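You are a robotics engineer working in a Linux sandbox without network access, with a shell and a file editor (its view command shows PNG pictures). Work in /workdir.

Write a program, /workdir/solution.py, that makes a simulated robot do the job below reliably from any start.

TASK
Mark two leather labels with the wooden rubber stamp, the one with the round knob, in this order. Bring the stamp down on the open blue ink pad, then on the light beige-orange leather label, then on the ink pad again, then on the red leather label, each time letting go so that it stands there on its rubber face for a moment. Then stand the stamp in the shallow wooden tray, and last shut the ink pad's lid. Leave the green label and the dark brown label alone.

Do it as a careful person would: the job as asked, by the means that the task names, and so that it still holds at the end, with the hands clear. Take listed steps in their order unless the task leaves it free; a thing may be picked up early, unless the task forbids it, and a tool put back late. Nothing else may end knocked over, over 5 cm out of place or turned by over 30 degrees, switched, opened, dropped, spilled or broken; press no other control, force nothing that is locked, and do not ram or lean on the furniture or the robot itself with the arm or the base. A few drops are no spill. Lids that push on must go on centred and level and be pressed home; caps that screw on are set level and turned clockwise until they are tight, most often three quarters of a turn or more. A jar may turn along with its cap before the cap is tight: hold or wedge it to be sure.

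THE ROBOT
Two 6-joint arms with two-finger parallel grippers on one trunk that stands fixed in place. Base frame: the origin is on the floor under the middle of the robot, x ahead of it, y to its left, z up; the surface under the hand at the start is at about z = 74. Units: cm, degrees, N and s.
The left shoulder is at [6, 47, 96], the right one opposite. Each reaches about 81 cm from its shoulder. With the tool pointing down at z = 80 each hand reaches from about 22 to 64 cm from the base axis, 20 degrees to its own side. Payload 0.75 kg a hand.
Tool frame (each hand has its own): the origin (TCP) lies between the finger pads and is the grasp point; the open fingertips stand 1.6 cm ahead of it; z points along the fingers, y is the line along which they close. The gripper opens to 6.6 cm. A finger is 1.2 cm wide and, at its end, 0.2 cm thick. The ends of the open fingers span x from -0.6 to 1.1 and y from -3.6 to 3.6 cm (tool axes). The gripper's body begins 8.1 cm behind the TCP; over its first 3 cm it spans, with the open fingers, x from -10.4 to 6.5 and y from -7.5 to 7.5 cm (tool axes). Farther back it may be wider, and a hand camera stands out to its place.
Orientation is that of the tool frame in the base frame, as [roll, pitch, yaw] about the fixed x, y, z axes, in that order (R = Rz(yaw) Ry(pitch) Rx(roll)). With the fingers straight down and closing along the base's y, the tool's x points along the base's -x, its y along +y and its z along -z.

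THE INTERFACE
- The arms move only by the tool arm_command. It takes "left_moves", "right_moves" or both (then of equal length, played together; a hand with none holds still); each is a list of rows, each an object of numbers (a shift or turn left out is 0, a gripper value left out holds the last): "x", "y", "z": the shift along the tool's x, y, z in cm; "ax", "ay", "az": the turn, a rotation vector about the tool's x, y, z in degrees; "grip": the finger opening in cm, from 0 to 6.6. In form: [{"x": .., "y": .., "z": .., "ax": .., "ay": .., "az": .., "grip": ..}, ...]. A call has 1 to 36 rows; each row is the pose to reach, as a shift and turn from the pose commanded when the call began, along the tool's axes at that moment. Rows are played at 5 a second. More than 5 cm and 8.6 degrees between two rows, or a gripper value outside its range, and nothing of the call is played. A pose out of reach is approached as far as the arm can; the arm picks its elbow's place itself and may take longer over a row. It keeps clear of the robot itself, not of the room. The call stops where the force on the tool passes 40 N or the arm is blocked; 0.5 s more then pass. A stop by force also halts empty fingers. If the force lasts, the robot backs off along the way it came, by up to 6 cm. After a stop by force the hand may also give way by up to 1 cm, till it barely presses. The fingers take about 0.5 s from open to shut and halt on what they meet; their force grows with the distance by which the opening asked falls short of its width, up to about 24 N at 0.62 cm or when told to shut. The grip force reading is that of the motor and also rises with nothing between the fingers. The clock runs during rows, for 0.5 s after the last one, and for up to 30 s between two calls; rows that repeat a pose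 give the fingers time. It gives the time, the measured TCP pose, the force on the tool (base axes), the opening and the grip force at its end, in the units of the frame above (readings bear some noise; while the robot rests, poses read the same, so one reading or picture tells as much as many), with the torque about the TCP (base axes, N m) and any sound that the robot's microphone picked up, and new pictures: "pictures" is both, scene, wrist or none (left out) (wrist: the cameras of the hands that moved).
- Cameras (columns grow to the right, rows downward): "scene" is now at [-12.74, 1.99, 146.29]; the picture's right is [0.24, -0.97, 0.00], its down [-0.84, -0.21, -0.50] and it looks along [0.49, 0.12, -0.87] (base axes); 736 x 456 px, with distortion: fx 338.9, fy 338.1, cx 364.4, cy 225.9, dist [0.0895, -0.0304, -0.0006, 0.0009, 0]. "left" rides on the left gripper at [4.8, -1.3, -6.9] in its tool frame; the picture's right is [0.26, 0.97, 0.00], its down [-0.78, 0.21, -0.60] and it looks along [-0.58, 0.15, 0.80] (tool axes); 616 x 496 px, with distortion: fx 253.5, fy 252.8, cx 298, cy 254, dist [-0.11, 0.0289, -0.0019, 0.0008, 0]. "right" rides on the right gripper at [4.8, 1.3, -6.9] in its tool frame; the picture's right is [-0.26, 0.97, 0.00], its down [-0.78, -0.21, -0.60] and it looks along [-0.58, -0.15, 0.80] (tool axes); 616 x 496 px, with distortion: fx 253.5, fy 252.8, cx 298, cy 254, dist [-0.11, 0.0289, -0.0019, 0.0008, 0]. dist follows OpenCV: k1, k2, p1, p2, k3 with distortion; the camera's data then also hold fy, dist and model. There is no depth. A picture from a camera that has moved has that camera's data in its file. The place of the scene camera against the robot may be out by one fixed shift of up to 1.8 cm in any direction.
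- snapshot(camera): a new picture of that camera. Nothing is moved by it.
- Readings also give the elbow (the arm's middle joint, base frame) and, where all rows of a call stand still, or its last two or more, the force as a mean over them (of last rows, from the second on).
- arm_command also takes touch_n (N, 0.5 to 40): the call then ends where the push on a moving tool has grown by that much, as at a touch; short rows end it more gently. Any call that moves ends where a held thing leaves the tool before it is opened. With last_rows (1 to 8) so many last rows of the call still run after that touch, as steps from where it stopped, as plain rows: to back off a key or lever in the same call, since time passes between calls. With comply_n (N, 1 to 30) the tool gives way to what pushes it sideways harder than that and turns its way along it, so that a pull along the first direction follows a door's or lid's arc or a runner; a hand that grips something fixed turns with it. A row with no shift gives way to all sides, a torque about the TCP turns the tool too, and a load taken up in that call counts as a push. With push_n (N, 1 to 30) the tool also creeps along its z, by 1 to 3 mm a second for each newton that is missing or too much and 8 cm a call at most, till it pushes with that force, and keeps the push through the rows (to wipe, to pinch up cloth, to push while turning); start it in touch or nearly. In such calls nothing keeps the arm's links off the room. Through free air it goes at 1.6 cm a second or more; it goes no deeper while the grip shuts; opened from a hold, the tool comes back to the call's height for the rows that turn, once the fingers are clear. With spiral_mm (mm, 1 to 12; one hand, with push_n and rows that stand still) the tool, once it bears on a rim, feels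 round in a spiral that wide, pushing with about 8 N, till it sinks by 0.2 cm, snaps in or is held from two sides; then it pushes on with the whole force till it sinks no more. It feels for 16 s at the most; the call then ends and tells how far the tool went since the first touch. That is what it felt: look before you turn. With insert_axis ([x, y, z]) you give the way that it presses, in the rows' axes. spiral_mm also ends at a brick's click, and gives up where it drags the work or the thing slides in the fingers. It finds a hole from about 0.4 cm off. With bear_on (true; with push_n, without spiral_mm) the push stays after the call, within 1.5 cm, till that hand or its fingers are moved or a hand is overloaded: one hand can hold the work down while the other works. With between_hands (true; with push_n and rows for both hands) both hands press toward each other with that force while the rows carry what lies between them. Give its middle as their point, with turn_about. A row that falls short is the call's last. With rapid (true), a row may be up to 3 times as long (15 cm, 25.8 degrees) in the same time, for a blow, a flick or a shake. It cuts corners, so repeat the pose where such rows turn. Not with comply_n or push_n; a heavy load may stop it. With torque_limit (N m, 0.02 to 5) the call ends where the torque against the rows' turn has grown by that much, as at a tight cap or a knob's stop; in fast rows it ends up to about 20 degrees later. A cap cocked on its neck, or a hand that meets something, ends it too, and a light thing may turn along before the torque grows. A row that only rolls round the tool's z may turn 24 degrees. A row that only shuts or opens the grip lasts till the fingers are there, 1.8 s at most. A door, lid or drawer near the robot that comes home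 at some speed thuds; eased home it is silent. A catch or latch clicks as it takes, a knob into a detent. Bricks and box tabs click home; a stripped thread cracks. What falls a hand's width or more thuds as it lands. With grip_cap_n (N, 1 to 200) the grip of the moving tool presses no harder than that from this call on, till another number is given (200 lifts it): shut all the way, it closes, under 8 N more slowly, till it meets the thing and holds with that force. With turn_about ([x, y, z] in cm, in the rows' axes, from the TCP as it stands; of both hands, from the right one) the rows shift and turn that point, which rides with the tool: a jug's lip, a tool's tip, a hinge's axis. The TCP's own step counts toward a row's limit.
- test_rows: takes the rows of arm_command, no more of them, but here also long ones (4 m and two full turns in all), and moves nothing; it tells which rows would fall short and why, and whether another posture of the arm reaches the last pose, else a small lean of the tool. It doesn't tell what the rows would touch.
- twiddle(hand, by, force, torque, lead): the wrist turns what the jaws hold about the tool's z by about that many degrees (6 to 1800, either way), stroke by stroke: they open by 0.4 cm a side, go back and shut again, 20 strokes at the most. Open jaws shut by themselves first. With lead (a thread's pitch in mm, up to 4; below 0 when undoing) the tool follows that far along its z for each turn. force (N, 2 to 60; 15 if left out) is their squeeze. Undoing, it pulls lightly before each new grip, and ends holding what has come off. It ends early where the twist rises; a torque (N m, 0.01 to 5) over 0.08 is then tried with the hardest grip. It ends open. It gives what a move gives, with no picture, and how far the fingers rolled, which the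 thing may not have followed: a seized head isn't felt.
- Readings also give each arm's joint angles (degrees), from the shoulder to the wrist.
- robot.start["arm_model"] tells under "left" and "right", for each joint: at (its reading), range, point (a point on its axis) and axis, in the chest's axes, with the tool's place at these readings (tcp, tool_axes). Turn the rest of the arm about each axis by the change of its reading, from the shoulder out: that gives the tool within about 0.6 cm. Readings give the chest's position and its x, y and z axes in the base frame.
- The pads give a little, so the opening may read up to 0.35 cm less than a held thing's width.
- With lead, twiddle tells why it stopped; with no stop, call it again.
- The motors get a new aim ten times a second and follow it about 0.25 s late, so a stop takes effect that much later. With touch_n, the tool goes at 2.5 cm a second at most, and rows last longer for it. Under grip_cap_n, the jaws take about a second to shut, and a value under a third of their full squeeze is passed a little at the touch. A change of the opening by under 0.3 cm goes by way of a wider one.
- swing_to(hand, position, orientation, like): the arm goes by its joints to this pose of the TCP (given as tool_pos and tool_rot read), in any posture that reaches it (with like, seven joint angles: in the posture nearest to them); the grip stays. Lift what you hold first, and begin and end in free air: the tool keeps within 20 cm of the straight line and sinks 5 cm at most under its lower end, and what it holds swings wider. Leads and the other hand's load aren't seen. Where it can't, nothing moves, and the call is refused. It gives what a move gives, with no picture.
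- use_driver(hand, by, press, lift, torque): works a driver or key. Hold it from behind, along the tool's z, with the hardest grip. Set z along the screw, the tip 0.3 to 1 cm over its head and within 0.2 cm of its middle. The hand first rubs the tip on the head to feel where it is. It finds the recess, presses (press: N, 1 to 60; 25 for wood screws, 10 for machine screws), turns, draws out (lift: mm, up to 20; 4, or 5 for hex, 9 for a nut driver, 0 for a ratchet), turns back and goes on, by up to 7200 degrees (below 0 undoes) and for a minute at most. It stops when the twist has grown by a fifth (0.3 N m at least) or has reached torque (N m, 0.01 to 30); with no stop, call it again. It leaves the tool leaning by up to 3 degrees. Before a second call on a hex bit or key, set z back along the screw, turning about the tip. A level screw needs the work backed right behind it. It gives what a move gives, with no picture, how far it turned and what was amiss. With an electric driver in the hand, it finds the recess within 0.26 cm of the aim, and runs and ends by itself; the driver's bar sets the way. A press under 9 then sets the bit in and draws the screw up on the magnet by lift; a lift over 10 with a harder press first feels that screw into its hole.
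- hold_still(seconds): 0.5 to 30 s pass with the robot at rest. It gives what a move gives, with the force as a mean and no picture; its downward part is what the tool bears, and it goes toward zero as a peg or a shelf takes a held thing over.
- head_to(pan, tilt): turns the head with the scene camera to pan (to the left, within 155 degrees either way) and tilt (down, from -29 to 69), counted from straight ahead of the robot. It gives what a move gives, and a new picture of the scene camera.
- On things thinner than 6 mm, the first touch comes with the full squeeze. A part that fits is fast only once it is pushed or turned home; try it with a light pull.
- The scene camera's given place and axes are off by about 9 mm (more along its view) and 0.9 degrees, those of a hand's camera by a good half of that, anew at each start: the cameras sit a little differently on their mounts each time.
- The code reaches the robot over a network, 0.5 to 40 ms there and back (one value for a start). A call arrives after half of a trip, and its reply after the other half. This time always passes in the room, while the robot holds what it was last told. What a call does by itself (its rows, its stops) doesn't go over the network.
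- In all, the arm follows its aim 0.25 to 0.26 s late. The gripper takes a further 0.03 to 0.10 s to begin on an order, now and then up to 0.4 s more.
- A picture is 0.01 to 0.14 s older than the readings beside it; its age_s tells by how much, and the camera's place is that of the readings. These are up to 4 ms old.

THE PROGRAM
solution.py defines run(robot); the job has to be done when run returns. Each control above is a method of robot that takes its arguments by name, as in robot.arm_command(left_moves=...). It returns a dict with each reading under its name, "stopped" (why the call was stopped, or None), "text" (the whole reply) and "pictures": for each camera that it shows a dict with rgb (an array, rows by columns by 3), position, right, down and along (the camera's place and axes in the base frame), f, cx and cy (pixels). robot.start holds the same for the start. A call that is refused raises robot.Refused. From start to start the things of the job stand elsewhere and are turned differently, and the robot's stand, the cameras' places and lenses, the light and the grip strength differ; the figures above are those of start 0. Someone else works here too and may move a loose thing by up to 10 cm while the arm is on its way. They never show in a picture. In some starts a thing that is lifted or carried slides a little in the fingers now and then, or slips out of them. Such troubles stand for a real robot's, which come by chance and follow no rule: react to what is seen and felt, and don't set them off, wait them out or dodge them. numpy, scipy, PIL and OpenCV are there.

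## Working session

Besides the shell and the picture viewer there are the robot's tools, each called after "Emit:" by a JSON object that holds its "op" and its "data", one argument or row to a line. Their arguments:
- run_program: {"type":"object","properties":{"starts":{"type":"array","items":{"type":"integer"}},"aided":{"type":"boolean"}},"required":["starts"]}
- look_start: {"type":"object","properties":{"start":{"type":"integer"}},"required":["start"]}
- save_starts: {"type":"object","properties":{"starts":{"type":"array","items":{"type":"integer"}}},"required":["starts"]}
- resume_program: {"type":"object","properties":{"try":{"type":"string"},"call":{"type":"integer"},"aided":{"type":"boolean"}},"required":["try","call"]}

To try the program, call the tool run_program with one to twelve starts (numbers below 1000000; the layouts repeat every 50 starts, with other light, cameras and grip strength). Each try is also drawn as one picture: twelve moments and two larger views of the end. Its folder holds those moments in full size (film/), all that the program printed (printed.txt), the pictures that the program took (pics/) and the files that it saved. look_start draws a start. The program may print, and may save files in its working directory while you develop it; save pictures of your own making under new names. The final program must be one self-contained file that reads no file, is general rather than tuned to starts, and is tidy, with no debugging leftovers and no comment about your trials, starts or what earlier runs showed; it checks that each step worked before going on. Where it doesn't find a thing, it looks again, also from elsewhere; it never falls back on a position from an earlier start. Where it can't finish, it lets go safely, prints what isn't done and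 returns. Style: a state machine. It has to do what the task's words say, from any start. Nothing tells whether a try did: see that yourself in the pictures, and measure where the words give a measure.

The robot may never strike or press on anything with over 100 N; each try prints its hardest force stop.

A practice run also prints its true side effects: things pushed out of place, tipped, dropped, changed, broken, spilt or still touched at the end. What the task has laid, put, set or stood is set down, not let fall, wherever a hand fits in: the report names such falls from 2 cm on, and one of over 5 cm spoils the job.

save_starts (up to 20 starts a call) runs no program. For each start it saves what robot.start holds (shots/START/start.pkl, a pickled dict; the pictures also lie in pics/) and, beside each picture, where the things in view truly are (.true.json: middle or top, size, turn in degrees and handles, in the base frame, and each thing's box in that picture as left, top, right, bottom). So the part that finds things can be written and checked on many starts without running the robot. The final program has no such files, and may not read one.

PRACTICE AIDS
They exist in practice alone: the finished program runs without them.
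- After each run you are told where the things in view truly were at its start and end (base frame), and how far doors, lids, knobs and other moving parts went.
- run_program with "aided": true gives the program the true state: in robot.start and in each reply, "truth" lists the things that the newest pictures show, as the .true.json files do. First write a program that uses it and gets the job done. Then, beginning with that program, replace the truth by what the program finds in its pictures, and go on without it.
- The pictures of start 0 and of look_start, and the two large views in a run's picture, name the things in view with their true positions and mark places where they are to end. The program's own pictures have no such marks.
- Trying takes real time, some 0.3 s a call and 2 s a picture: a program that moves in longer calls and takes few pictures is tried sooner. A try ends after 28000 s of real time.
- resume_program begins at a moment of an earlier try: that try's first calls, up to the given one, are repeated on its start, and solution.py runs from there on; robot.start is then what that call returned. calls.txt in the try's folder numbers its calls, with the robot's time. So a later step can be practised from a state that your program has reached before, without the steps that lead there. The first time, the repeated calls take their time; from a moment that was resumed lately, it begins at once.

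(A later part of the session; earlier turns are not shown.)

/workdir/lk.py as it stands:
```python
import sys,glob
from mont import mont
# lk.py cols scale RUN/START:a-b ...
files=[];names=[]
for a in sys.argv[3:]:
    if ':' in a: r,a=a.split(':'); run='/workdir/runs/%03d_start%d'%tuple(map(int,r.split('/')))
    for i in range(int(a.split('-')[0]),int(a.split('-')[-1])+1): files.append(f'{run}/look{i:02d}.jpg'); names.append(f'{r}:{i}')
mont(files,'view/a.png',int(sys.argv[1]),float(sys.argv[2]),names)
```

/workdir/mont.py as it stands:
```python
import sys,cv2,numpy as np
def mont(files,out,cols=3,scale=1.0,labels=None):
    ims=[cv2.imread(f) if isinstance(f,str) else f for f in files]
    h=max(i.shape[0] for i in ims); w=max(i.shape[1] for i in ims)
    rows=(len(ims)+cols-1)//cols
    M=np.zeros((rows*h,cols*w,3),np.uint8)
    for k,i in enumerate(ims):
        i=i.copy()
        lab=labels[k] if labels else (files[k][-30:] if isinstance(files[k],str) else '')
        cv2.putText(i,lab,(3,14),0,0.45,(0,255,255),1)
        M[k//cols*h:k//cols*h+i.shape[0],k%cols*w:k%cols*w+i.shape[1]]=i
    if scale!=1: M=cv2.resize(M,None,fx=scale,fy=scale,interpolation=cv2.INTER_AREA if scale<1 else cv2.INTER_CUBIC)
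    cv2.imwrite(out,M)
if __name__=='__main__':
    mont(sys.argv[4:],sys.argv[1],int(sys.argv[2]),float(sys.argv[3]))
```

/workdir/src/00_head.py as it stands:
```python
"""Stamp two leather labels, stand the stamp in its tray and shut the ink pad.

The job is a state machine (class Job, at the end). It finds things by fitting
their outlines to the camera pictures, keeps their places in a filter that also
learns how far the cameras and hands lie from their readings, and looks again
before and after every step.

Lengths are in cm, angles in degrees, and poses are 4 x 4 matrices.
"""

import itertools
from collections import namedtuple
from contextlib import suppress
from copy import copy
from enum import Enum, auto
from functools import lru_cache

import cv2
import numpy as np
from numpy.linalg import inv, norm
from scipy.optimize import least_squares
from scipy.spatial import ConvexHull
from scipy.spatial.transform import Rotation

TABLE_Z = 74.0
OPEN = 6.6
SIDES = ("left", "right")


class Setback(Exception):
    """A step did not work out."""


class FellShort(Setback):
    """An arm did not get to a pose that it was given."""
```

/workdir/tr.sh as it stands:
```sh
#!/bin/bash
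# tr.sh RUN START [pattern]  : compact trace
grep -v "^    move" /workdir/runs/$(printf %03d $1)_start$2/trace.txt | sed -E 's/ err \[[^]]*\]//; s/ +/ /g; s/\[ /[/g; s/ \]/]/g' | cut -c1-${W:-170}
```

```bash
cd /workdir && python sm.py 22 2>&1 | tail -60 && W=200 ./tr.sh 22 200 | head -150
```

```text
200 | p 0.2 y-5, b 0.1 y0, p 0.2 y-0, r 0.2 y1, t 1.1 y20 | HO  48:pad jump 7.6
201 | p 0.2 y0, b 0.3 y0, p 0.3 y1, r 0.1 y0, t 0.3 y-50  
202 | p 0.3 y1, b 0.2 y0, p 0.0 y-0, r 0.2 y-0, t 1.0 y16 | HO 
203 | p 0.1 y1, b 0.0 y0, p 0.3 y0, r 0.4 y0, t 0.2 y11  
204 | p 0.1 y0, b 0.6 y-0, p 0.1 y0, r 0.1 y0, t 0.2 y-41  
205 | p 0.4 y1, b 0.2 y0, p 0.1 y-0, r 0.2 y-0, t 0.5 y1 | HO 
206 | p 0.3 y0, b 0.1 y-0, p 0.1 y1, r 0.3 y-1, t 0.9 y16 | HO 
208 | p 0.2 y0, b 0.1 y0, p 0.1 y-0, r 0.2 y-0, t 0.4 y46  
209 | p 0.3 y-0, b 0.1 y0, p 0.2 y1, r 0.2 y0, t 0.4 y9  
210 | p 0.2 y0, b 0.6 y1, p 0.4 y0, r 0.1 y0, t 0.2 y4  
220 | p 0.0 y-0, b 0.2 y-0, p 0.4 y-0, r 0.0 y0, t 0.4 y-2 | HO 
236 | p 0.3 y0, b 0.2 y-0, p 0.2 y-0, r 0.1 y0, t 0.2 y-1  
PREPARE step 0 c0 t0.0 right q [53. 33. 58. -0. 90. 53.] w 6.61
 look 0 c2 scene S:pa9/100 S:tr10/94 S:st10/100 S:re10/100 S:gr10/100 S:br10/98 S:be10/100 S:ro9/70
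 look 1 c3 left pa8/99 tr10/89 re10/100 gr10/100 br9/100 be10/100 S:ro10/75
 look 2 c4 right pa4/100 tr5/100 re10/100 gr10/100 pa4/100 tr5/100 S:ro10/68
 look 3 c7 scene pa9/100 tr10/93 re10/100 gr10/100 br10/98 be10/100 st10/100 S:ro10/72
SURVEY step 0 c7 t13.3 right q [2. -4. 110. 1. 73. -49.] w 6.61
APPROACH step 0 c7 t13.3 right q [2. -4. 110. 1. 73. -49.] w 6.61
 look 4 c12 left re10/100 st10/100 knob [-0.07 0.19 6.05] lean 0.6 z 74.15
GRASP step 0 c12 t21.8 left q [-51. 56. 49. -9. 57. 26.] w 5.01
 look 5 c14 left st10/100 knob [-0.13 0.13 -0.13] lean 0.9 z 74.18
 look 6 c18 left st8/100 knob [-0.2 0.12 -0.14] lean 2.9 z 76.42
CARRY step 0 c18 t27.3 left q [-52. 64. 42. -9. 57. 26.] w 2.64
 look 7 c20 left pa7/97 re10/98 br3/88 be7/97 st8/98 br3/88 knob [-0.12 0.09 -0.32] lean 0.3 z 78.46
SET_DOWN step 0 c20 t30.5 left q [-53. 57. 52. 18. 58. -54.] w 2.64
 look 8 c24 left pa6/93 be5/100 st8/96 be5/100 knob [-0.13 0.06 -0.24] lean 0.2 z 76.49
 look 9 c31 left pa6/84 pa6/84 st8/99 knob [-0.1 0.07 -0.34] lean 0.5 z 75.24
 on pad True [0.03 -0.26 1.24] yaw -5 lean 0.5
LET_STAND step 0 c31 t38.4 left q [-48. 59. 55. 18. 51. -51.] w 2.64
 look 10 c36 left pa9/93 re8/100 br7/98 be10/100 st10/99 knob [0.4 0.21 6.26] lean 0.3 z 75.22
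 on pad True [0.02 -0.21 1.22] yaw -5 lean 0.3
SURVEY step 1 c36 t44.5 left q [-50. 51. 57. 17. 57. -51.] w 5.03
APPROACH step 1 c36 t44.5 left q [-50. 51. 57. 17. 57. -51.] w 5.03
 on pad True [0.02 -0.21 1.22] yaw -5 lean 0.3
 look 11 c38 left pa7/96 st10/96 knob [0.68 0.04 6.79] lean 0.4 z 75.22
GRASP step 1 c38 t47.9 left q [-43. 57. 43. -2. 70. 14.] w 5.03
 look 12 c40 left pa5/99 pa5/99 st10/100 knob [-0.1 0.03 0.2] lean 0.2 z 75.15
 look 13 c44 left pa5/96 pa5/96 st7/100 knob [-0.1 0.1 0.03] lean 0.4 z 78.26
CARRY step 1 c44 t53.9 left q [-43. 60. 44. -3. 66. 14.] w 2.74
 look 14 c46 left br10/97 be10/100 st8/99 knob [-0.17 0.08 0.03] lean 0.5 z 78.40
SET_DOWN step 1 c46 t58.0 left q [-28. 49. 65. 5. 56. -23.] w 2.74
 look 15 c49 left br10/96 be3/100 st7/100 be3/100 knob [-0.2 0.11 0.06] lean 0.1 z 75.47
 look 16 c56 left br10/97 st7/99 knob [-0.15 0.07 -0.] lean 0.1 z 74.24
 on beige label True [-0.02 -0.02 0.24] yaw 0 lean 0.1
LET_STAND step 1 c56 t65.2 left q [-25. 50. 73. 4. 47. -20.] w 2.74
 look 17 c61 left br10/97 st10/99 S:be0/0 knob [0.21 0.13 6.57] lean 0.0 z 74.15
 look 18 c62 scene pa9/100 tr10/95 re10/100 gr10/100 br10/98 S:be2/100
 on beige label True [-0.05 -0.06 0.15] yaw 0 lean 0.0
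SURVEY step 2 c62 t71.0 left q [-25. 42. 73. 4. 54. -20.] w 5.01
APPROACH step 2 c62 t71.0 left q [-25. 42. 73. 4. 54. -20.] w 5.01
 look 19 c64 left br10/95 st10/100 knob [0.21 0. 6.59] lean 0.1 z 74.10
GRASP step 2 c64 t72.9 left q [-25. 43. 70. 4. 57. -20.] w 5.01
 look 20 c66 left br10/96 st10/100 knob [0.05 -0.08 -0.09] lean 0.2 z 74.22
 look 21 c70 left br10/97 be5/100 st8/100 be4/100 knob [0.15 0.06 -0.05] lean 0.2 z 77.73
CARRY step 2 c70 t78.8 left q [-25. 48. 68. 4. 55. -20.] w 2.71
 look 22 c72 left pa7/98 gr3/100 st7/100 gr3/100 knob [0.37 0.08 -0.2] lean 1.0 z 79.43
SET_DOWN step 2 c72 t83.0 left q [-45. 55. 51. -1. 63. 6.] w 2.71
 look 23 c75 left pa6/95 pa6/95 st7/99 knob [0.35 0.08 -0.23] lean 0.4 z 76.54
 look 24 c83 left pa4/96 pa4/96 st7/99 knob [0.32 0.08 -0.22] lean 0.7 z 75.31
 on pad True [0.13 -0.15 1.31] yaw 0 lean 0.7
LET_STAND step 2 c83 t91.2 left q [-43. 64. 42. -1. 64. 8.] w 2.71
 look 25 c88 left pa7/98 st10/99 knob [0.38 0.03 6.25] lean 0.4 z 75.21
 on pad True [0.13 -0.11 1.21] yaw -0 lean 0.4
SURVEY step 3 c88 t97.8 left q [-43. 58. 41. -1. 72. 8.] w 5.01
APPROACH step 3 c88 t97.8 left q [-43. 58. 41. -1. 72. 8.] w 5.01
 on pad True [0.13 -0.11 1.21] yaw -0 lean 0.4
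 look 26 c94 right pa6/94 tr7/81 tr7/81 st9/97 knob [0.73 0.48 6.17] lean 0.6 z 75.16
GRASP step 3 c94 t110.8 right q [50. 55. 56. 3. 31. -6.] w 4.99
 look 27 c96 right pa4/92 tr3/64 pa4/92 st9/80 knob [0.07 -0.27 -0.16] lean 0.4 z 75.22
 look 28 c100 right pa4/92 pa4/92 tr3/89 st9/83 knob [-0.04 0.02 -0.19] lean 0.4 z 75.30
 look 29 c104 right pa3/93 tr4/75 br3/0 pa3/93 tr4/71 st7/92 br3/0 knob [0.02 -0.08 -0.17] lean 0.1 z 78.01
CARRY step 3 c104 t119.8 right q [50. 64. 44. 3. 34. -6.] w 2.71
 look 30 c106 right pa4/82 re10/98 pa4/80 st8/96 knob [0.18 -0.09 -0.25] lean 0.8 z 78.70
SET_DOWN step 3 c106 t125.2 right q [22. 51. 69. 41. 70. -115.] w 2.71
 look 31 c109 right re3/82 st8/92 S:re0/0 knob [0.19 -0.07 -0.27] lean 0.3 z 75.52
 look 32 c117 right st8/96 knob [0.18 -0.05 -0.29] lean 0.5 z 74.36
 on red label True [0.17 -0.03 0.36] yaw -0 lean 0.5
LET_STAND step 3 c117 t133.3 right q [24. 62. 56. 41. 69. -112.] w 2.7
 look 33 c122 right pa8/99 tr4/100 gr10/96 tr4/100 st10/98 S:re0/0 knob [1.11 -0.21 5.86] lean 0.1 z 74.31
 look 34 c123 scene pa9/100 tr10/94 re4/0 gr10/100 br10/98 be10/100 re4/0 S:re0/0
 on red label True [0.2 -0.05 0.31] yaw 1 lean 0.1
SURVEY step 4 c123 t139.2 right q [21. 57. 54. 39. 77. -110.] w 4.99
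APPROACH step 4 c123 t139.2 right q [21. 57. 54. 39. 77. -110.] w 4.99
 look 35 c125 right pa6/88 gr10/100 pa6/89 st10/100 knob [1.04 0.03 6.39] lean 0.3 z 74.25
GRASP step 4 c125 t142.5 right q [26. 37. 91. 52. 32. -83.] w 4.99
 look 36 c129 right pa3/82 gr10/99 pa3/82 st10/91 knob [-0.25 -0.04 -0.1] lean 0.3 z 74.34
 look 37 c133 right pa4/79 tr3/91 gr10/100 pa4/79 tr3/91 st8/92 knob [-0.23 -0.09 -0.01] lean 0.8 z 77.88
HAND_OVER step 4 c133 t150.1 right q [28. 43. 86. 52. 30. -81.] w 2.72
 look 38 c137 right tr7/94 br5/68 be10/100 st8/95 br5/68 knob [-0.12 -0.13 -0.12] lean 0.9 z 76.73
 look 39 c139 left pa10/79 gr10/100 st8/96 knob [-3.33 0.02 5.3] lean 1.6 z 76.71
 look 40 c141 left pa3/91 pa3/91 st8/98 knob [-4.56 -0.21 -1.19] lean 1.1 z 76.72
 look 41 c149 left pa4/86 gr4/67 pa4/86 st9/92 gr4/67 knob [-4.57 -0.08 -1.25] lean 3.8 z 76.78
CARRY step 4 c149 t176.4 left q [-32. 35. 120. -79. 41. 133.] w 2.94
 look 42 c152 left tr6/85 gr7/91 be10/100 tr6/87 st9/90 knob [-4.59 -0.1 -1.2] lean 0.4 z 78.67
SET_DOWN step 4 c152 t185.5 left q [-28. 24. 135. 55. -26. -31.] w 2.95
 look 43 c156 left tr5/90 gr10/93 br8/98 be4/72 tr5/92 st8/91 be4/74 knob [-4.67 -0.07 -1.13] lean 1.2 z 75.55
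 look 44 c163 left tr5/81 gr10/87 br8/95 tr5/81 st9/92 knob [-4.83 -0.05 -1.05] lean 1.0 z 74.49
 on tray True [0.16 0.92 0.49] yaw 19 lean 1.0
LET_STAND step 4 c163 t194.6 left q [-16. 38. 126. 60. -32. -25.] w 2.92
 look 45 c168 left pa4/80 tr7/95 gr10/98 br10/97 be10/99 pa4/78 st10/82 knob [-3.41 -0.15 5.3] lean 0.1 z 74.45
 on tray True [0.22 1.06 0.45] yaw 20 lean 0.1
SURVEY step 5 c168 t201.5 left q [-11. 23. 132. 77. -30. -39.] w 5.04
SHUT_LID step 5 c168 t201.5 left q [-11. 23. 132. 77. -30. -39.] w 5.04
 look 46 c170 left pa9/100 gr7/97 be7/100
 look 47 c174 left pa5/90 re10/98 gr10/100 be10/100 pa5/88
 !! 176 heard: thud
CHECK_LID step 5 c179 t221.6 left q [-44. 59. 34. -1. 77. 13.] w 5.06
 look 48 c180 left pa10/0 pa10/0 S:pa9/90
CHECK_TRAY step 5 c180 t221.6 left q [-44. 59. 34. -1. 77. 13.] w 5.06
 look 49 c181 scene pa10/98 tr9/95 re10/100 gr10/100 br10/98 be10/100 st10/80
 on tray True [-0.03 1.23 0.2] yaw 19 lean 0.1
```

```bash
cd /workdir && export OMP_NUM_THREADS=1 OPENBLAS_NUM_THREADS=1 && python dev/t_drift.py '022*' 2>&1 | tail -30; ls runs | tail -30
```

```text
60 [ 0.12  0.    0.01 -0.  ] [0.15 0.1  0.06 0.07]
018_start154
018_start157
018_start160
018_start164
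018_start166
018_start175
018_start182
018_start183
019_start156
019_start159
019_start162
019_start167
019_start169
019_start171
019_start186
019_start187
020_start170
021_start207
022_start200
022_start201
022_start202
022_start203
022_start204
022_start205
022_start206
022_start208
022_start209
022_start210
022_start220
022_start236
```

```bash
cd /workdir && python lk.py 2 1.0 22/200:46-49 && sed -n 165,185p runs/022_start200/calls.txt | cut -c1-600; ls runs/022_start200 runs/022_start200/film; cat runs/022_start200/printed.txt | tail
```

```text
165 198.1 s arm_command
166 200.0 s arm_command
167 201.5 s hold_still
168 201.5 s snapshot
169 206.7 s arm_command
170 206.7 s snapshot
171 207.8 s arm_command
172 209.3 s arm_command
173 210.4 s arm_command
174 210.4 s snapshot
175 212.6 s arm_command
176 217.2 s arm_command
177 218.9 s arm_command
178 219.7 s arm_command
179 221.6 s arm_command
180 221.6 s snapshot
181 223.1 s snapshot
182 228.3 s arm_command
runs/022_start200:
calls.txt
film
film.png
log.pkl
look00.jpg
look01.jpg
look02.jpg
look03.jpg
look04.jpg
look05.jpg
look06.jpg
look07.jpg
look08.jpg
look09.jpg
look10.jpg
look11.jpg
look12.jpg
look13.jpg
look14.jpg
look15.jpg
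look16.jpg
look17.jpg
look18.jpg
look19.jpg
look20.jpg
look21.jpg
look22.jpg
look23.jpg
look24.jpg
look25.jpg
look26.jpg
look27.jpg
look28.jpg
look29.jpg
look30.jpg
look31.jpg
look32.jpg
look33.jpg
look34.jpg
look35.jpg
look36.jpg
look37.jpg
look38.jpg
look39.jpg
look40.jpg
look41.jpg
look42.jpg
look43.jpg
look44.jpg
look45.jpg
look46.jpg
look47.jpg
look48.jpg
look49.jpg
pics
printed.txt
solution.py
trace.txt

runs/022_start200/film:
00_0s.png
01_9s.png
02_27s.png
03_50s.png
04_69s.png
05_83s.png
06_103s.png
07_125s.png
08_140s.png
09_175s.png
10_207s.png
11_228s.png
The stamp stood on the pad.
The stamp stood on the beige label.
The stamp stood on the pad.
The stamp stood on the red label.
The stamp stood in the tray.
The ink pad's lid is shut.
The job is done.
looks 50 calls 182 real 420
```

View /workdir/view/a.png

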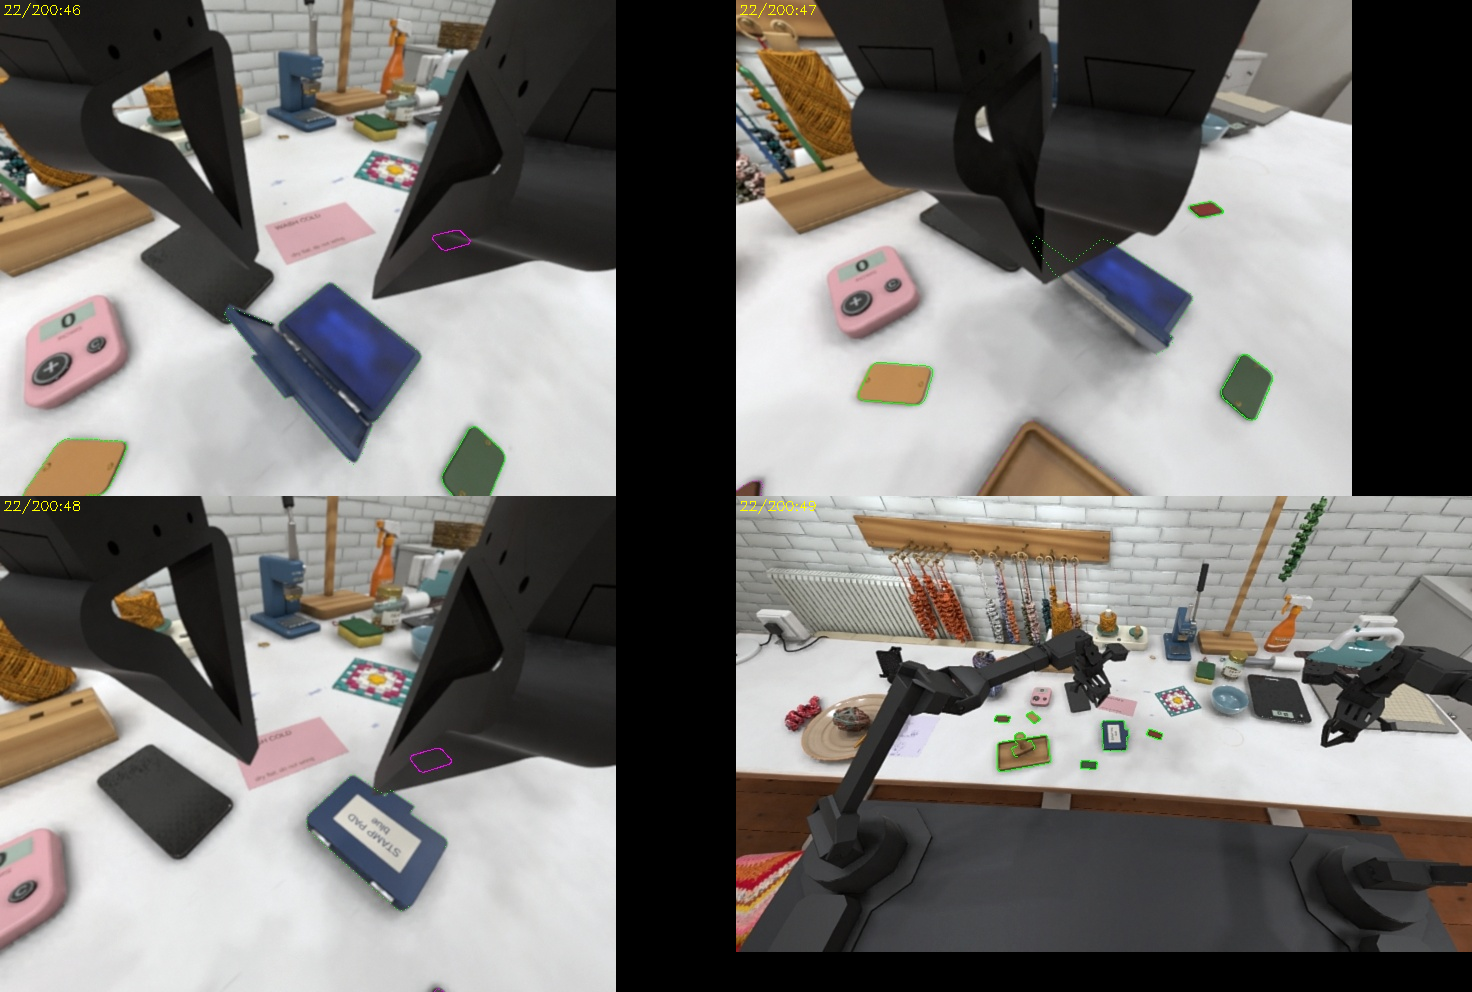

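```bash
cd /workdir && grep -n "lid" -i src/70_plan.py src/80_job.py src/20_shapes.py src/00_head.py | head -80; cat sm.py; cat build.sh
```

```text
src/70_plan.py:244:    def lid_stroke(self):
src/70_plan.py:245:        """Tool poses, in the pad's axes, that push the lid over along its arc with shut fingers."""
src/70_plan.py:247:        angles = np.arange(world.lid_angle + 22, 25 if world.lid_angle > 50 else -6, -5.5)
src/70_plan.py:249:        spokes[:, 2] = np.sin(np.radians(np.minimum(angles, LID_OPEN + 5)))  # the way up to the lid is level
src/70_plan.py:251:        arc = HINGE + LID_LENGTH * spokes + slopes @ [0, 2.1, 1.0]
src/80_job.py:18:    SHUT_LID = auto()
src/80_job.py:19:    CHECK_LID = auto()
src/80_job.py:92:            return State.SHUT_LID if self.world.lid_angle else State.CHECK_LID
src/80_job.py:111:        self.arm.glide(shifted(self.arm.pose, (HOVER + 0.5) * UP))
src/80_job.py:155:                arm.glide(shifted(arm.pose, HOVER * UP))
src/80_job.py:192:    def shut_lid(self):
src/80_job.py:193:        """Push the lid over from behind."""
src/80_job.py:195:        self.arm, stroke = self._best_arm(Planner.lid_stroke)
src/80_job.py:198:            raise Setback("no hand can get behind the lid")
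src/80_job.py:212:        world.lid_angle = 0
src/80_job.py:213:        arm.glide(shifted(backed_off(arm.pose), 4 * UP), stride=2.0)
src/80_job.py:215:        return State.CHECK_LID
src/80_job.py:217:    def check_lid(self):
src/80_job.py:218:        """See that the lid is shut."""
src/80_job.py:219:        if not any(self.world.measure_lid(camera) for camera in self._viewpoints()):
src/80_job.py:221:        if self.world.lid_angle:
src/80_job.py:222:            raise Setback("the lid is not shut")
src/80_job.py:223:        print("The ink pad's lid is shut.")
src/80_job.py:247:            self.arm.glide(shifted(self.arm.pose, 1.5 * low * UP))
src/80_job.py:271:        print("Not done:", ", ".join([*left, "seeing the ink pad's lid shut"]))
src/80_job.py:323:        arm.glide(backed_off(arm.pose))
src/80_job.py:355:            self.arm.glide(shifted(backed_off(self.arm.pose), 7 * UP), stride=2.0)
src/20_shapes.py:75:def pad_shape(lid_angle):
src/20_shapes.py:76:    """The ink pad's case, its lid and the lid's tab."""
src/20_shapes.py:77:    hinge = make_pose(HINGE, rot_x(-lid_angle))
src/20_shapes.py:80:                 apply(hinge, grid([-1.37, 1.37], [-7.0, -LID_LENGTH], [0.32, 0.5])))
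src/20_shapes.py:100:LID_LENGTH = 8.34
src/20_shapes.py:101:LID_OPEN = 115
src/20_shapes.py:108:    "pad": pad_shape(LID_OPEN),
# sm.py RUN : one compact summary per try of a run (aided or not)
import sys,glob,re,pickle,numpy as np
for d in sorted(glob.glob('/workdir/runs/%03d_start*'%int(sys.argv[1])),key=lambda d:int(d.split('start')[1])):
    T=open(d+'/trace.txt').read().split('\n'); out=[]
    for a,b in zip(T,T[1:]):
        if a.startswith('  on ') and (b.startswith('SURVEY') or 'SETBACK' in b):
            m=re.match(r'  on (\w+).*?(True|False) \[(.*?)\] yaw (\S+)',a); e=np.hypot(*list(map(float,m[3].split()))[:2]); t=re.search(r'TRUE \[(.*?)\] foot (\S+) yaw (\S+) tilt (\S+)',a)
            out.append(f"{m[1][:1]}{'' if m[2]=='True' else '!'} {e:.1f}"+(f"/{np.hypot(*map(float,t[1].split())):.1f}" if t else '')+f" y{float(m[4]):.0f}"+(f' t{t[4]}' if t and t[4]!='0' else ''))
    ev=[]; G=pickle.load(open(d+'/log.pkl','rb')); last={}; hold=None
    for i,l in enumerate(G['looks']):
        for n,p in l['poses'].items():
            if n!='stamp' and n in last and i>4 and np.linalg.norm(p[:2,3]-last[n][:2,3])>1.5: ev.append(f'{i}:{n[:3]} jump {np.linalg.norm(p[:2,3]-last[n][:2,3]):.1f}')
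            last[n]=p
        if l['holder']==l['camera'] and 'stamp' in l['wanted']:
            if 'stamp' not in l['seen']: ev.append(f'{i}:held unseen')
            h=np.linalg.inv(l['pose'])@l['poses']['stamp']
            if hold is not None and np.linalg.norm(h[:3,3]-hold[:3,3])>.5 and not T[[k for k,x in enumerate(T) if x.startswith(f'  look {i} ')][0]+1].startswith('  on'): ev.append(f'{i}:slide {np.linalg.norm(h[:3,3]-hold[:3,3]):.1f}')
            hold=h
        else: hold=None
    ev+=[re.sub(r'\s+',' ',x)[3:70] for x in T if '!!' in x and 'thud' not in x]; th=sum('thud' in x for x in T)
    print(d.split('start')[1],'|',', '.join(out),'| HO' *('HAND_OVER' in ''.join(T)),f'thuds {th}' if th!=1 else '',*ev)
#!/bin/bash
# build.sh [final | fault "kind,kind" SEED]
cd /workdir; cat src/*.py > solution.py; [ "$1" = final ] || cat dev/wrap.py >> solution.py
if [ "$1" = fault ]; then echo "KINDS='$2'.split(','); SEED=${3:-0}" >> solution.py; cat dev/fault.py >> solution.py; fi
python -m py_compile solution.py && wc -l solution.py
```

```bash
cd /workdir && cat src/70_plan.py
```

```text
# ---------------------------------------------------------------------------
# Planning
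# ---------------------------------------------------------------------------

# seat: where the stamp's foot belongs; play: how far from there it may go; room: the area that the
# foot must keep to; skew: the angle from which it looks askew; near: how close counts as on it.
Station = namedtuple("Station", "seat play room skew near")
ON_LABEL = Station([0, 0, 0.33], (0, 0), (9.0, 9.0), 7, 1.1)
STATIONS = {
    "pad": Station([0, -0.1, 1.3], (1.0, 0), (4.6, 3.6), 20, 2.0),
    "tray": Station([0, 0, 0.45], (2.6, 1.8), (6.0, 3.5), 70, 3.8),
    "beige label": ON_LABEL,
    "red label": ON_LABEL,
}
# grasp: the tool's pose in the stamp's axes; seat: the pose that the stamp is to be given.
Plan = namedtuple("Plan", "cost grasp seat", defaults=(None, None))
Stroke = namedtuple("Stroke", "cost tools")
AJAR = 5.0
HOVER = 3.0
TILTS = (0, 10, 20, 30, 38, 45, 52, 58)
BLOCK_GRASPS = np.array([make_pose(rot_z(end) @ [-2.0, 0, 0.5], tool_rotation(end, tilt)) @ make_pose([-0.9, 0, -1.5])
                         for end in (0, 180) for tilt in (38, 43, 48)])
HAND_OVER_COST = 3.0
PUT_ASIDE_COST = 50.0
DIRECTIONS = tool_rotation(*grid(range(0, 360, 6), range(0, 181, 6)).T)[:, :, 2].T.astype(np.float32)


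def extents(things, sense=1):
    """How far each convex part of (shape, pose) pairs extends in every direction."""
    return np.array([(sense * apply(pose, part).astype(np.float32) @ DIRECTIONS).max(axis=0)
                     for shape, pose in things for part in shape.parts])


def gap(things, obstacles):
    """The least distance between things and obstacles, which are given by their extents."""
    return -float((extents(things, -1)[:, None] + obstacles).min(axis=2).max())


def crowding(clearance):
    return np.inf if clearance < 0.5 else 3 * ramp(clearance, 2.0, 0.5) ** 2


def backed_off(tool):
    return shifted(tool, 1.5 * UP - 5.0 * tool[..., :3, 2])


def jostling(grasp, other):
    """The cost of two hands' nearness while both hold the stamp."""
    if grasp[:3, 2] @ other[:3, 2] > 0.2:
        return np.inf
    return crowding(gap([(hand_shape(AJAR), grasp)], extents([(hand_shape(AJAR), other)])) - 0.3)


def cheapest(costs, surcharge):
    """The index with the least cost plus surcharge, which is slow to work out, and that sum."""
    best, least = None, np.inf
    for flat in np.argsort(costs, axis=None):
        index = np.unravel_index(flat, costs.shape)
        if costs[index] >= least - 0.1:
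            break
        total = costs[index] + surcharge(*index)
        if total < least:
            best, least = index, total
    return best, least


class Planner:
    """Chooses one arm's postures and routes among the things as they now stand."""

    def __init__(self, world, arm):
        self.world, self.arm = world, arm
        self.other = next(other for other in world.arms.values() if other is not arm)
        self.fixtures = extents([(ROBOT_BASE, np.eye(4))] + [
            (world.shape(name), world.pose(name)) for name in ("pad", "tray", "row counter") if name in world.known])
        self._crowdings = {}

    def _crowding(self, tool, stamp):
        """The cost of a hand's nearness to things as it takes or leaves the stamp."""
        key = (tool.round(2) + 0.0).tobytes()
        if key not in self._crowdings:
            hand = hand_shape(AJAR)
            floor = min(apply(tool, part)[:, 2].min() for part in hand.parts[2:]) - TABLE_Z - 1.0
            self._crowdings[key] = crowding(min(floor, gap([(hand, tool), (hand, backed_off(tool))], self.fixtures)))
        if np.isinf(self._crowdings[key]):
            return np.inf
        return self._crowdings[key] + min(crowding(gap([(STAMP, shifted(stamp, HOVER * UP))], self.fixtures)), 10)

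    def _middle(self, name):
        """Where the stamp's foot belongs. It overhangs a label, so there it shifts away from close neighbours."""
        if STATIONS[name] is not ON_LABEL:
            return STATIONS[name].seat
        shifts = grid(around(0.6, 0.15), around(0.6, 0.15), [0])
        feet = self.world.pose(name) @ make_pose(shifts)
        best, _ = cheapest(np.where(norm(shifts, axis=1) < 0.65, norm(shifts, axis=1), np.inf),
                           lambda index: 3 * ramp(gap([(STAMP_FOOT, feet[index])], self.fixtures), 0.5, -0.5))
        return shifts[best] + ON_LABEL.seat

    def seats(self, name):
        """Poses for the stamp in a station's axes, and what speaks against each."""
        station = STATIONS[name]
        options = grid(around(station.play[0], 1.3), around(station.play[1], 1.0), range(0, 360, 5))
        spans = np.abs(rot_z(options[:, 2])[:, :2, :2]) @ [3.1, 1.6]
        options = options[np.all(np.abs(options[:, :2]) + spans <= station.room, axis=1)]
        askew = np.abs(wrap(options[:, 2], 180)) / station.skew
        costs = np.minimum(askew, askew ** 2) + (norm(options[:, :2], axis=1) / 1.4) ** 2
        return make_pose(options * [1, 1, 0] + self._middle(name), rot_z(options[:, 2])), costs

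    def grasps(self):
        """Poses for the tool in the stamp's axes, and what speaks against each."""
        if not self.world.stamp_fallen:
            headings, tilts = grid(range(0, 360, 5), TILTS).T
            return make_pose(KNOB, tool_rotation(headings, tilts)), ((tilts - 8) / 35) ** 2
        headings, tilts = grid(range(0, 360, 10), around(56, 8)).T
        rotations = self.world.pose("stamp")[:3, :3].T @ tool_rotation(headings, tilts)
        grasps = make_pose(KNOB, rotations) @ make_pose([0, 0, -0.4])
        skews = np.abs(lean(rotations[:, :, 1]) - 90)
        possible = (skews < 40) & (lean(-rotations[:, :, 2]) < 130)  # clear of the neck, and of the block
        return grasps[possible], ((tilts / 60) ** 2 + (skews / 25) ** 2)[possible]

    def pickups(self):
        """The grasps that are possible where the stamp now is, and their costs."""
        stamp = self.world.pose("stamp")
        grasps, costs = self.grasps()
        costs = costs + strain(self.arm.solve(stamp @ grasps))
        costs += [self._crowding(stamp @ grasp, stamp) if np.isfinite(cost) else 0
                  for grasp, cost in zip(grasps, costs)]
        return grasps[np.isfinite(costs)], costs[np.isfinite(costs)]

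    def delivery(self, name, grasps, grasp_costs=0.0, slack=0.0):
        """The best of some grasps and the best seat for setting the stamp on a station."""
        seats, seat_costs = self.seats(name)
        stamps = self.world.pose(name) @ seats
        tools = stamps[:, None] @ grasps
        costs = seat_costs[:, None] + grasp_costs + strain(self.arm.solve(tools), slack)
        best, cost = cheapest(costs, lambda seat, grasp: self._crowding(tools[seat, grasp], stamps[seat]))
        return Plan(cost, grasps[best[1]], seats[best[0]]) if best else Plan(np.inf)

    def takeovers(self, name):
        """What it costs the other hand to set the stamp on a station, for each grasp on the block."""
        planner = Planner(self.world, self.other)
        return np.array([planner.delivery(name, grasp[None]).cost for grasp in BLOCK_GRASPS])

    def transfer(self, name):
        """The best way of taking the stamp to a station; a plan without a seat needs a new hold on the way."""
        grasps, costs = self.pickups()
        if not len(grasps):
            return Plan(np.inf)
        direct = self.delivery(name, grasps, costs)
        if direct.cost < 2 * HAND_OVER_COST:
            return direct
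        best, cost = cheapest(costs[:, None] + self.takeovers(name) + HAND_OVER_COST,
                              lambda own, other: jostling(grasps[own], BLOCK_GRASPS[other]))
        costs = costs + lean(-grasps[:, :3, 2]) / 10 + PUT_ASIDE_COST
        plans = direct, Plan(cost, best and grasps[best[0]]), Plan(costs.min(), grasps[costs.argmin()])
        return min(plans, key=lambda plan: plan.cost)

    def meeting(self, name):
        """Where to hold out the stamp, and the other hand's grasp for taking it on to a station."""
        hold = inv(self.world.stamp)
        grasp_costs = self.takeovers(name) + [jostling(hold, grasp) for grasp in BLOCK_GRASPS]
        x, y, height, slant, turn = grid(range(28, 53, 4), range(-20, 21, 4), [HOVER, 6, 10, 14], [0, 15, 30],
                                         range(0, 360, 10)).T
        stamps = make_pose(np.c_[x, y, TABLE_Z + height], rot_y(-slant) @ rot_z(turn))
        costs = strain(self.arm.solve(stamps @ hold)) + 0.4 * height + slant / 15
        for _, pose in self.world.things("stamp"):
            costs += 2 * ramp(np.hypot(x - pose[0, 3], y - pose[1, 3]), 12, 4)
        stamps, costs = stamps[np.isfinite(costs)], costs[np.isfinite(costs)]
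        tools = stamps[:, None] @ BLOCK_GRASPS

        def surcharge(place, grasp):
            return sum(self._crowding(tool, stamps[place]) for tool in (stamps[place] @ hold, tools[place, grasp]))

        best, cost = cheapest(costs[:, None] + grasp_costs + strain(self.other.solve(tools)), surcharge)
        return Plan(cost, BLOCK_GRASPS[best[1]], stamps[best[0]]) if best else Plan(np.inf)

    def bare_patch(self):
        """A pose for the held stamp on bare table: upright if the hold allows it, else lying crosswise."""
        rolls = make_pose(rotation=rot_z(np.array([0, 180])))
        stances = np.vstack([turned(stance, 360) for stance in (np.eye(4), *np.vstack(STAMP_LYING[:, None] @ rolls))])
        places = grid(range(24, 53, 3), range(-39, 40, 3), [TABLE_Z])
        patch = grid(around(4, 1), around(4, 1), [0])
        bare = np.array([self.world.views["scene"].colour_at("white", place + patch).mean() for place in places])
        stamps = shifted(stances, places[:, None])
        tools = stamps @ inv(self.world.stamp)
        place_costs = 30 * (1 - bare) + 0.05 * (norm(places - origin(self.arm.pose), axis=1) + np.abs(places[:, 1]))
        stance_costs = lean(stances[:, :3, 2]) / 6 + 8 * np.abs(stances[:, 0, 2])
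        best, _ = cheapest(place_costs[:, None] + stance_costs + strain(self.arm.solve(tools), slack=7),
                           lambda place, stance: self._crowding(tools[place, stance], stamps[place, stance]))
        if best is None:
            raise Setback("there is no room to put the stamp down")
        return stamps[best]

    def load(self, tool):
        """The hand and what it holds, with the tool at a pose."""
        held = [(STAMP, tool @ self.world.stamp)] if self.world.holder is self.arm else []
        return [(self.arm.shape, tool), *held]

    def lookout(self, name, tool):
        """A tool pose near the given one from which neither hand nor stamp hides a thing."""
        view = copy(self.world.views[self.arm.side])
        shifts = grid(around(9, 3), around(9, 3), [HOVER + 1, HOVER + 4, HOVER + 8])
        tools = shifted(tool, shifts)
        costs = (0.15 * norm(shifts, axis=1) + 0.08 * distance(tools, self.arm.pose)
                 + 0.3 * strain(self.arm.solve(tools), slack=7))
        shape, pose = self.world.shape(name), self.world.pose(name)
        dispensable = 0 if STATIONS[name] is ON_LABEL else 0.35

        def surcharge(index):
            view.pose = tools[index] @ view.mount
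            load = self.load(tools[index])
            points = apply(pose, view.outline(shape, pose, 60)[0])
            hidden = 1 - view.in_sight(points, load + self.world.things(name, "stamp")).mean()
            return 8 * ramp(hidden, dispensable, 1) + crowding(gap(load, self.fixtures) - 0.7)

        best, _ = cheapest(costs, surcharge)
        return tools[best] if best else shifted(tool, HOVER * UP)

    def route(self, goal):
        """Postures that lead to the goal's, on the lowest way that is clear."""
        arm, world = self.arm, self.world
        others = [(self.other.shape, self.other.pose)]
        if world.holder is not arm and "stamp" in world.known:
            others.append((STAMP, world.pose("stamp")))
        obstacles = np.vstack([self.fixtures, extents([(CLUTTER, np.eye(4)), *others])])
        ends = np.array([arm.joints, goal])
        tools = arm.forward(ends)
        end_gaps = np.array([gap(self.load(tool), obstacles) for tool in tools])
        routes = []
        for level in origin(tools)[:, 2].max() + np.array([-np.inf, 0, 2.5, 5, 7.5, 10, 13, 17]):
            raised = [arm.solve_near(shifted(tool, (level - origin(tool)[2]) * UP), joints)
                      for tool, joints in zip(tools, ends) if level > origin(tool)[2] + 0.5]
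            stops = [ends[0], *raised, goal]
            path = [joints for leg in zip(stops, stops[1:]) for joints in arm.between(*leg, 2.2)]
            spare = min(gap(self.load(tool), obstacles) - min(2.0, *(end_gaps - 0.4 + 0.1 * distance(tools, tool)))
                        for tool in arm.forward(np.array(path)))
            if spare >= 0:
                return path
            routes.append((spare, path))
        spare, path = max(routes, key=lambda route: route[0])
        if spare < -1.0:
            raise Setback(f"the {arm.side} arm has no clear way")
        return path

    def lid_stroke(self):
        """Tool poses, in the pad's axes, that push the lid over along its arc with shut fingers."""
        world = self.world
        angles = np.arange(world.lid_angle + 22, 25 if world.lid_angle > 50 else -6, -5.5)
        spokes = rot_x(-angles) @ -LEFTWARD
        spokes[:, 2] = np.sin(np.radians(np.minimum(angles, LID_OPEN + 5)))  # the way up to the lid is level
        slopes = rot_x(-np.minimum(angles, 90))
        arc = HINGE + LID_LENGTH * spokes + slopes @ [0, 2.1, 1.0]
        places, headings, tilts = grid([0, -3.5, 3.5], range(0, 360, 10), TILTS).T
        tips = make_pose(arc + places[:, None, None] * AHEAD, tool_rotation(headings, tilts)[:, None])
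        strokes = world.pose("pad") @ tips @ make_pose([-0.3, 0, -1.5])
        costs = strain(self.arm.solve(strokes), slack=6).max(axis=1) + (tilts / 25) ** 2 + np.abs(places)
        hand, rest = hand_shape(0.0), extents([(ROBOT_BASE, np.eye(4)), *world.things("pad")])

        def surcharge(index):
            stroke = strokes[index]
            return (crowding(gap([(hand, stroke[0]), (hand, shifted(stroke[0], HOVER * UP))], self.fixtures))
                    + crowding(gap([(hand, tool) for tool in stroke[::4]], rest)))

        best, cost = cheapest(costs, surcharge)
        return Stroke(cost, best and inv(world.pose("pad")) @ strokes[best])
```

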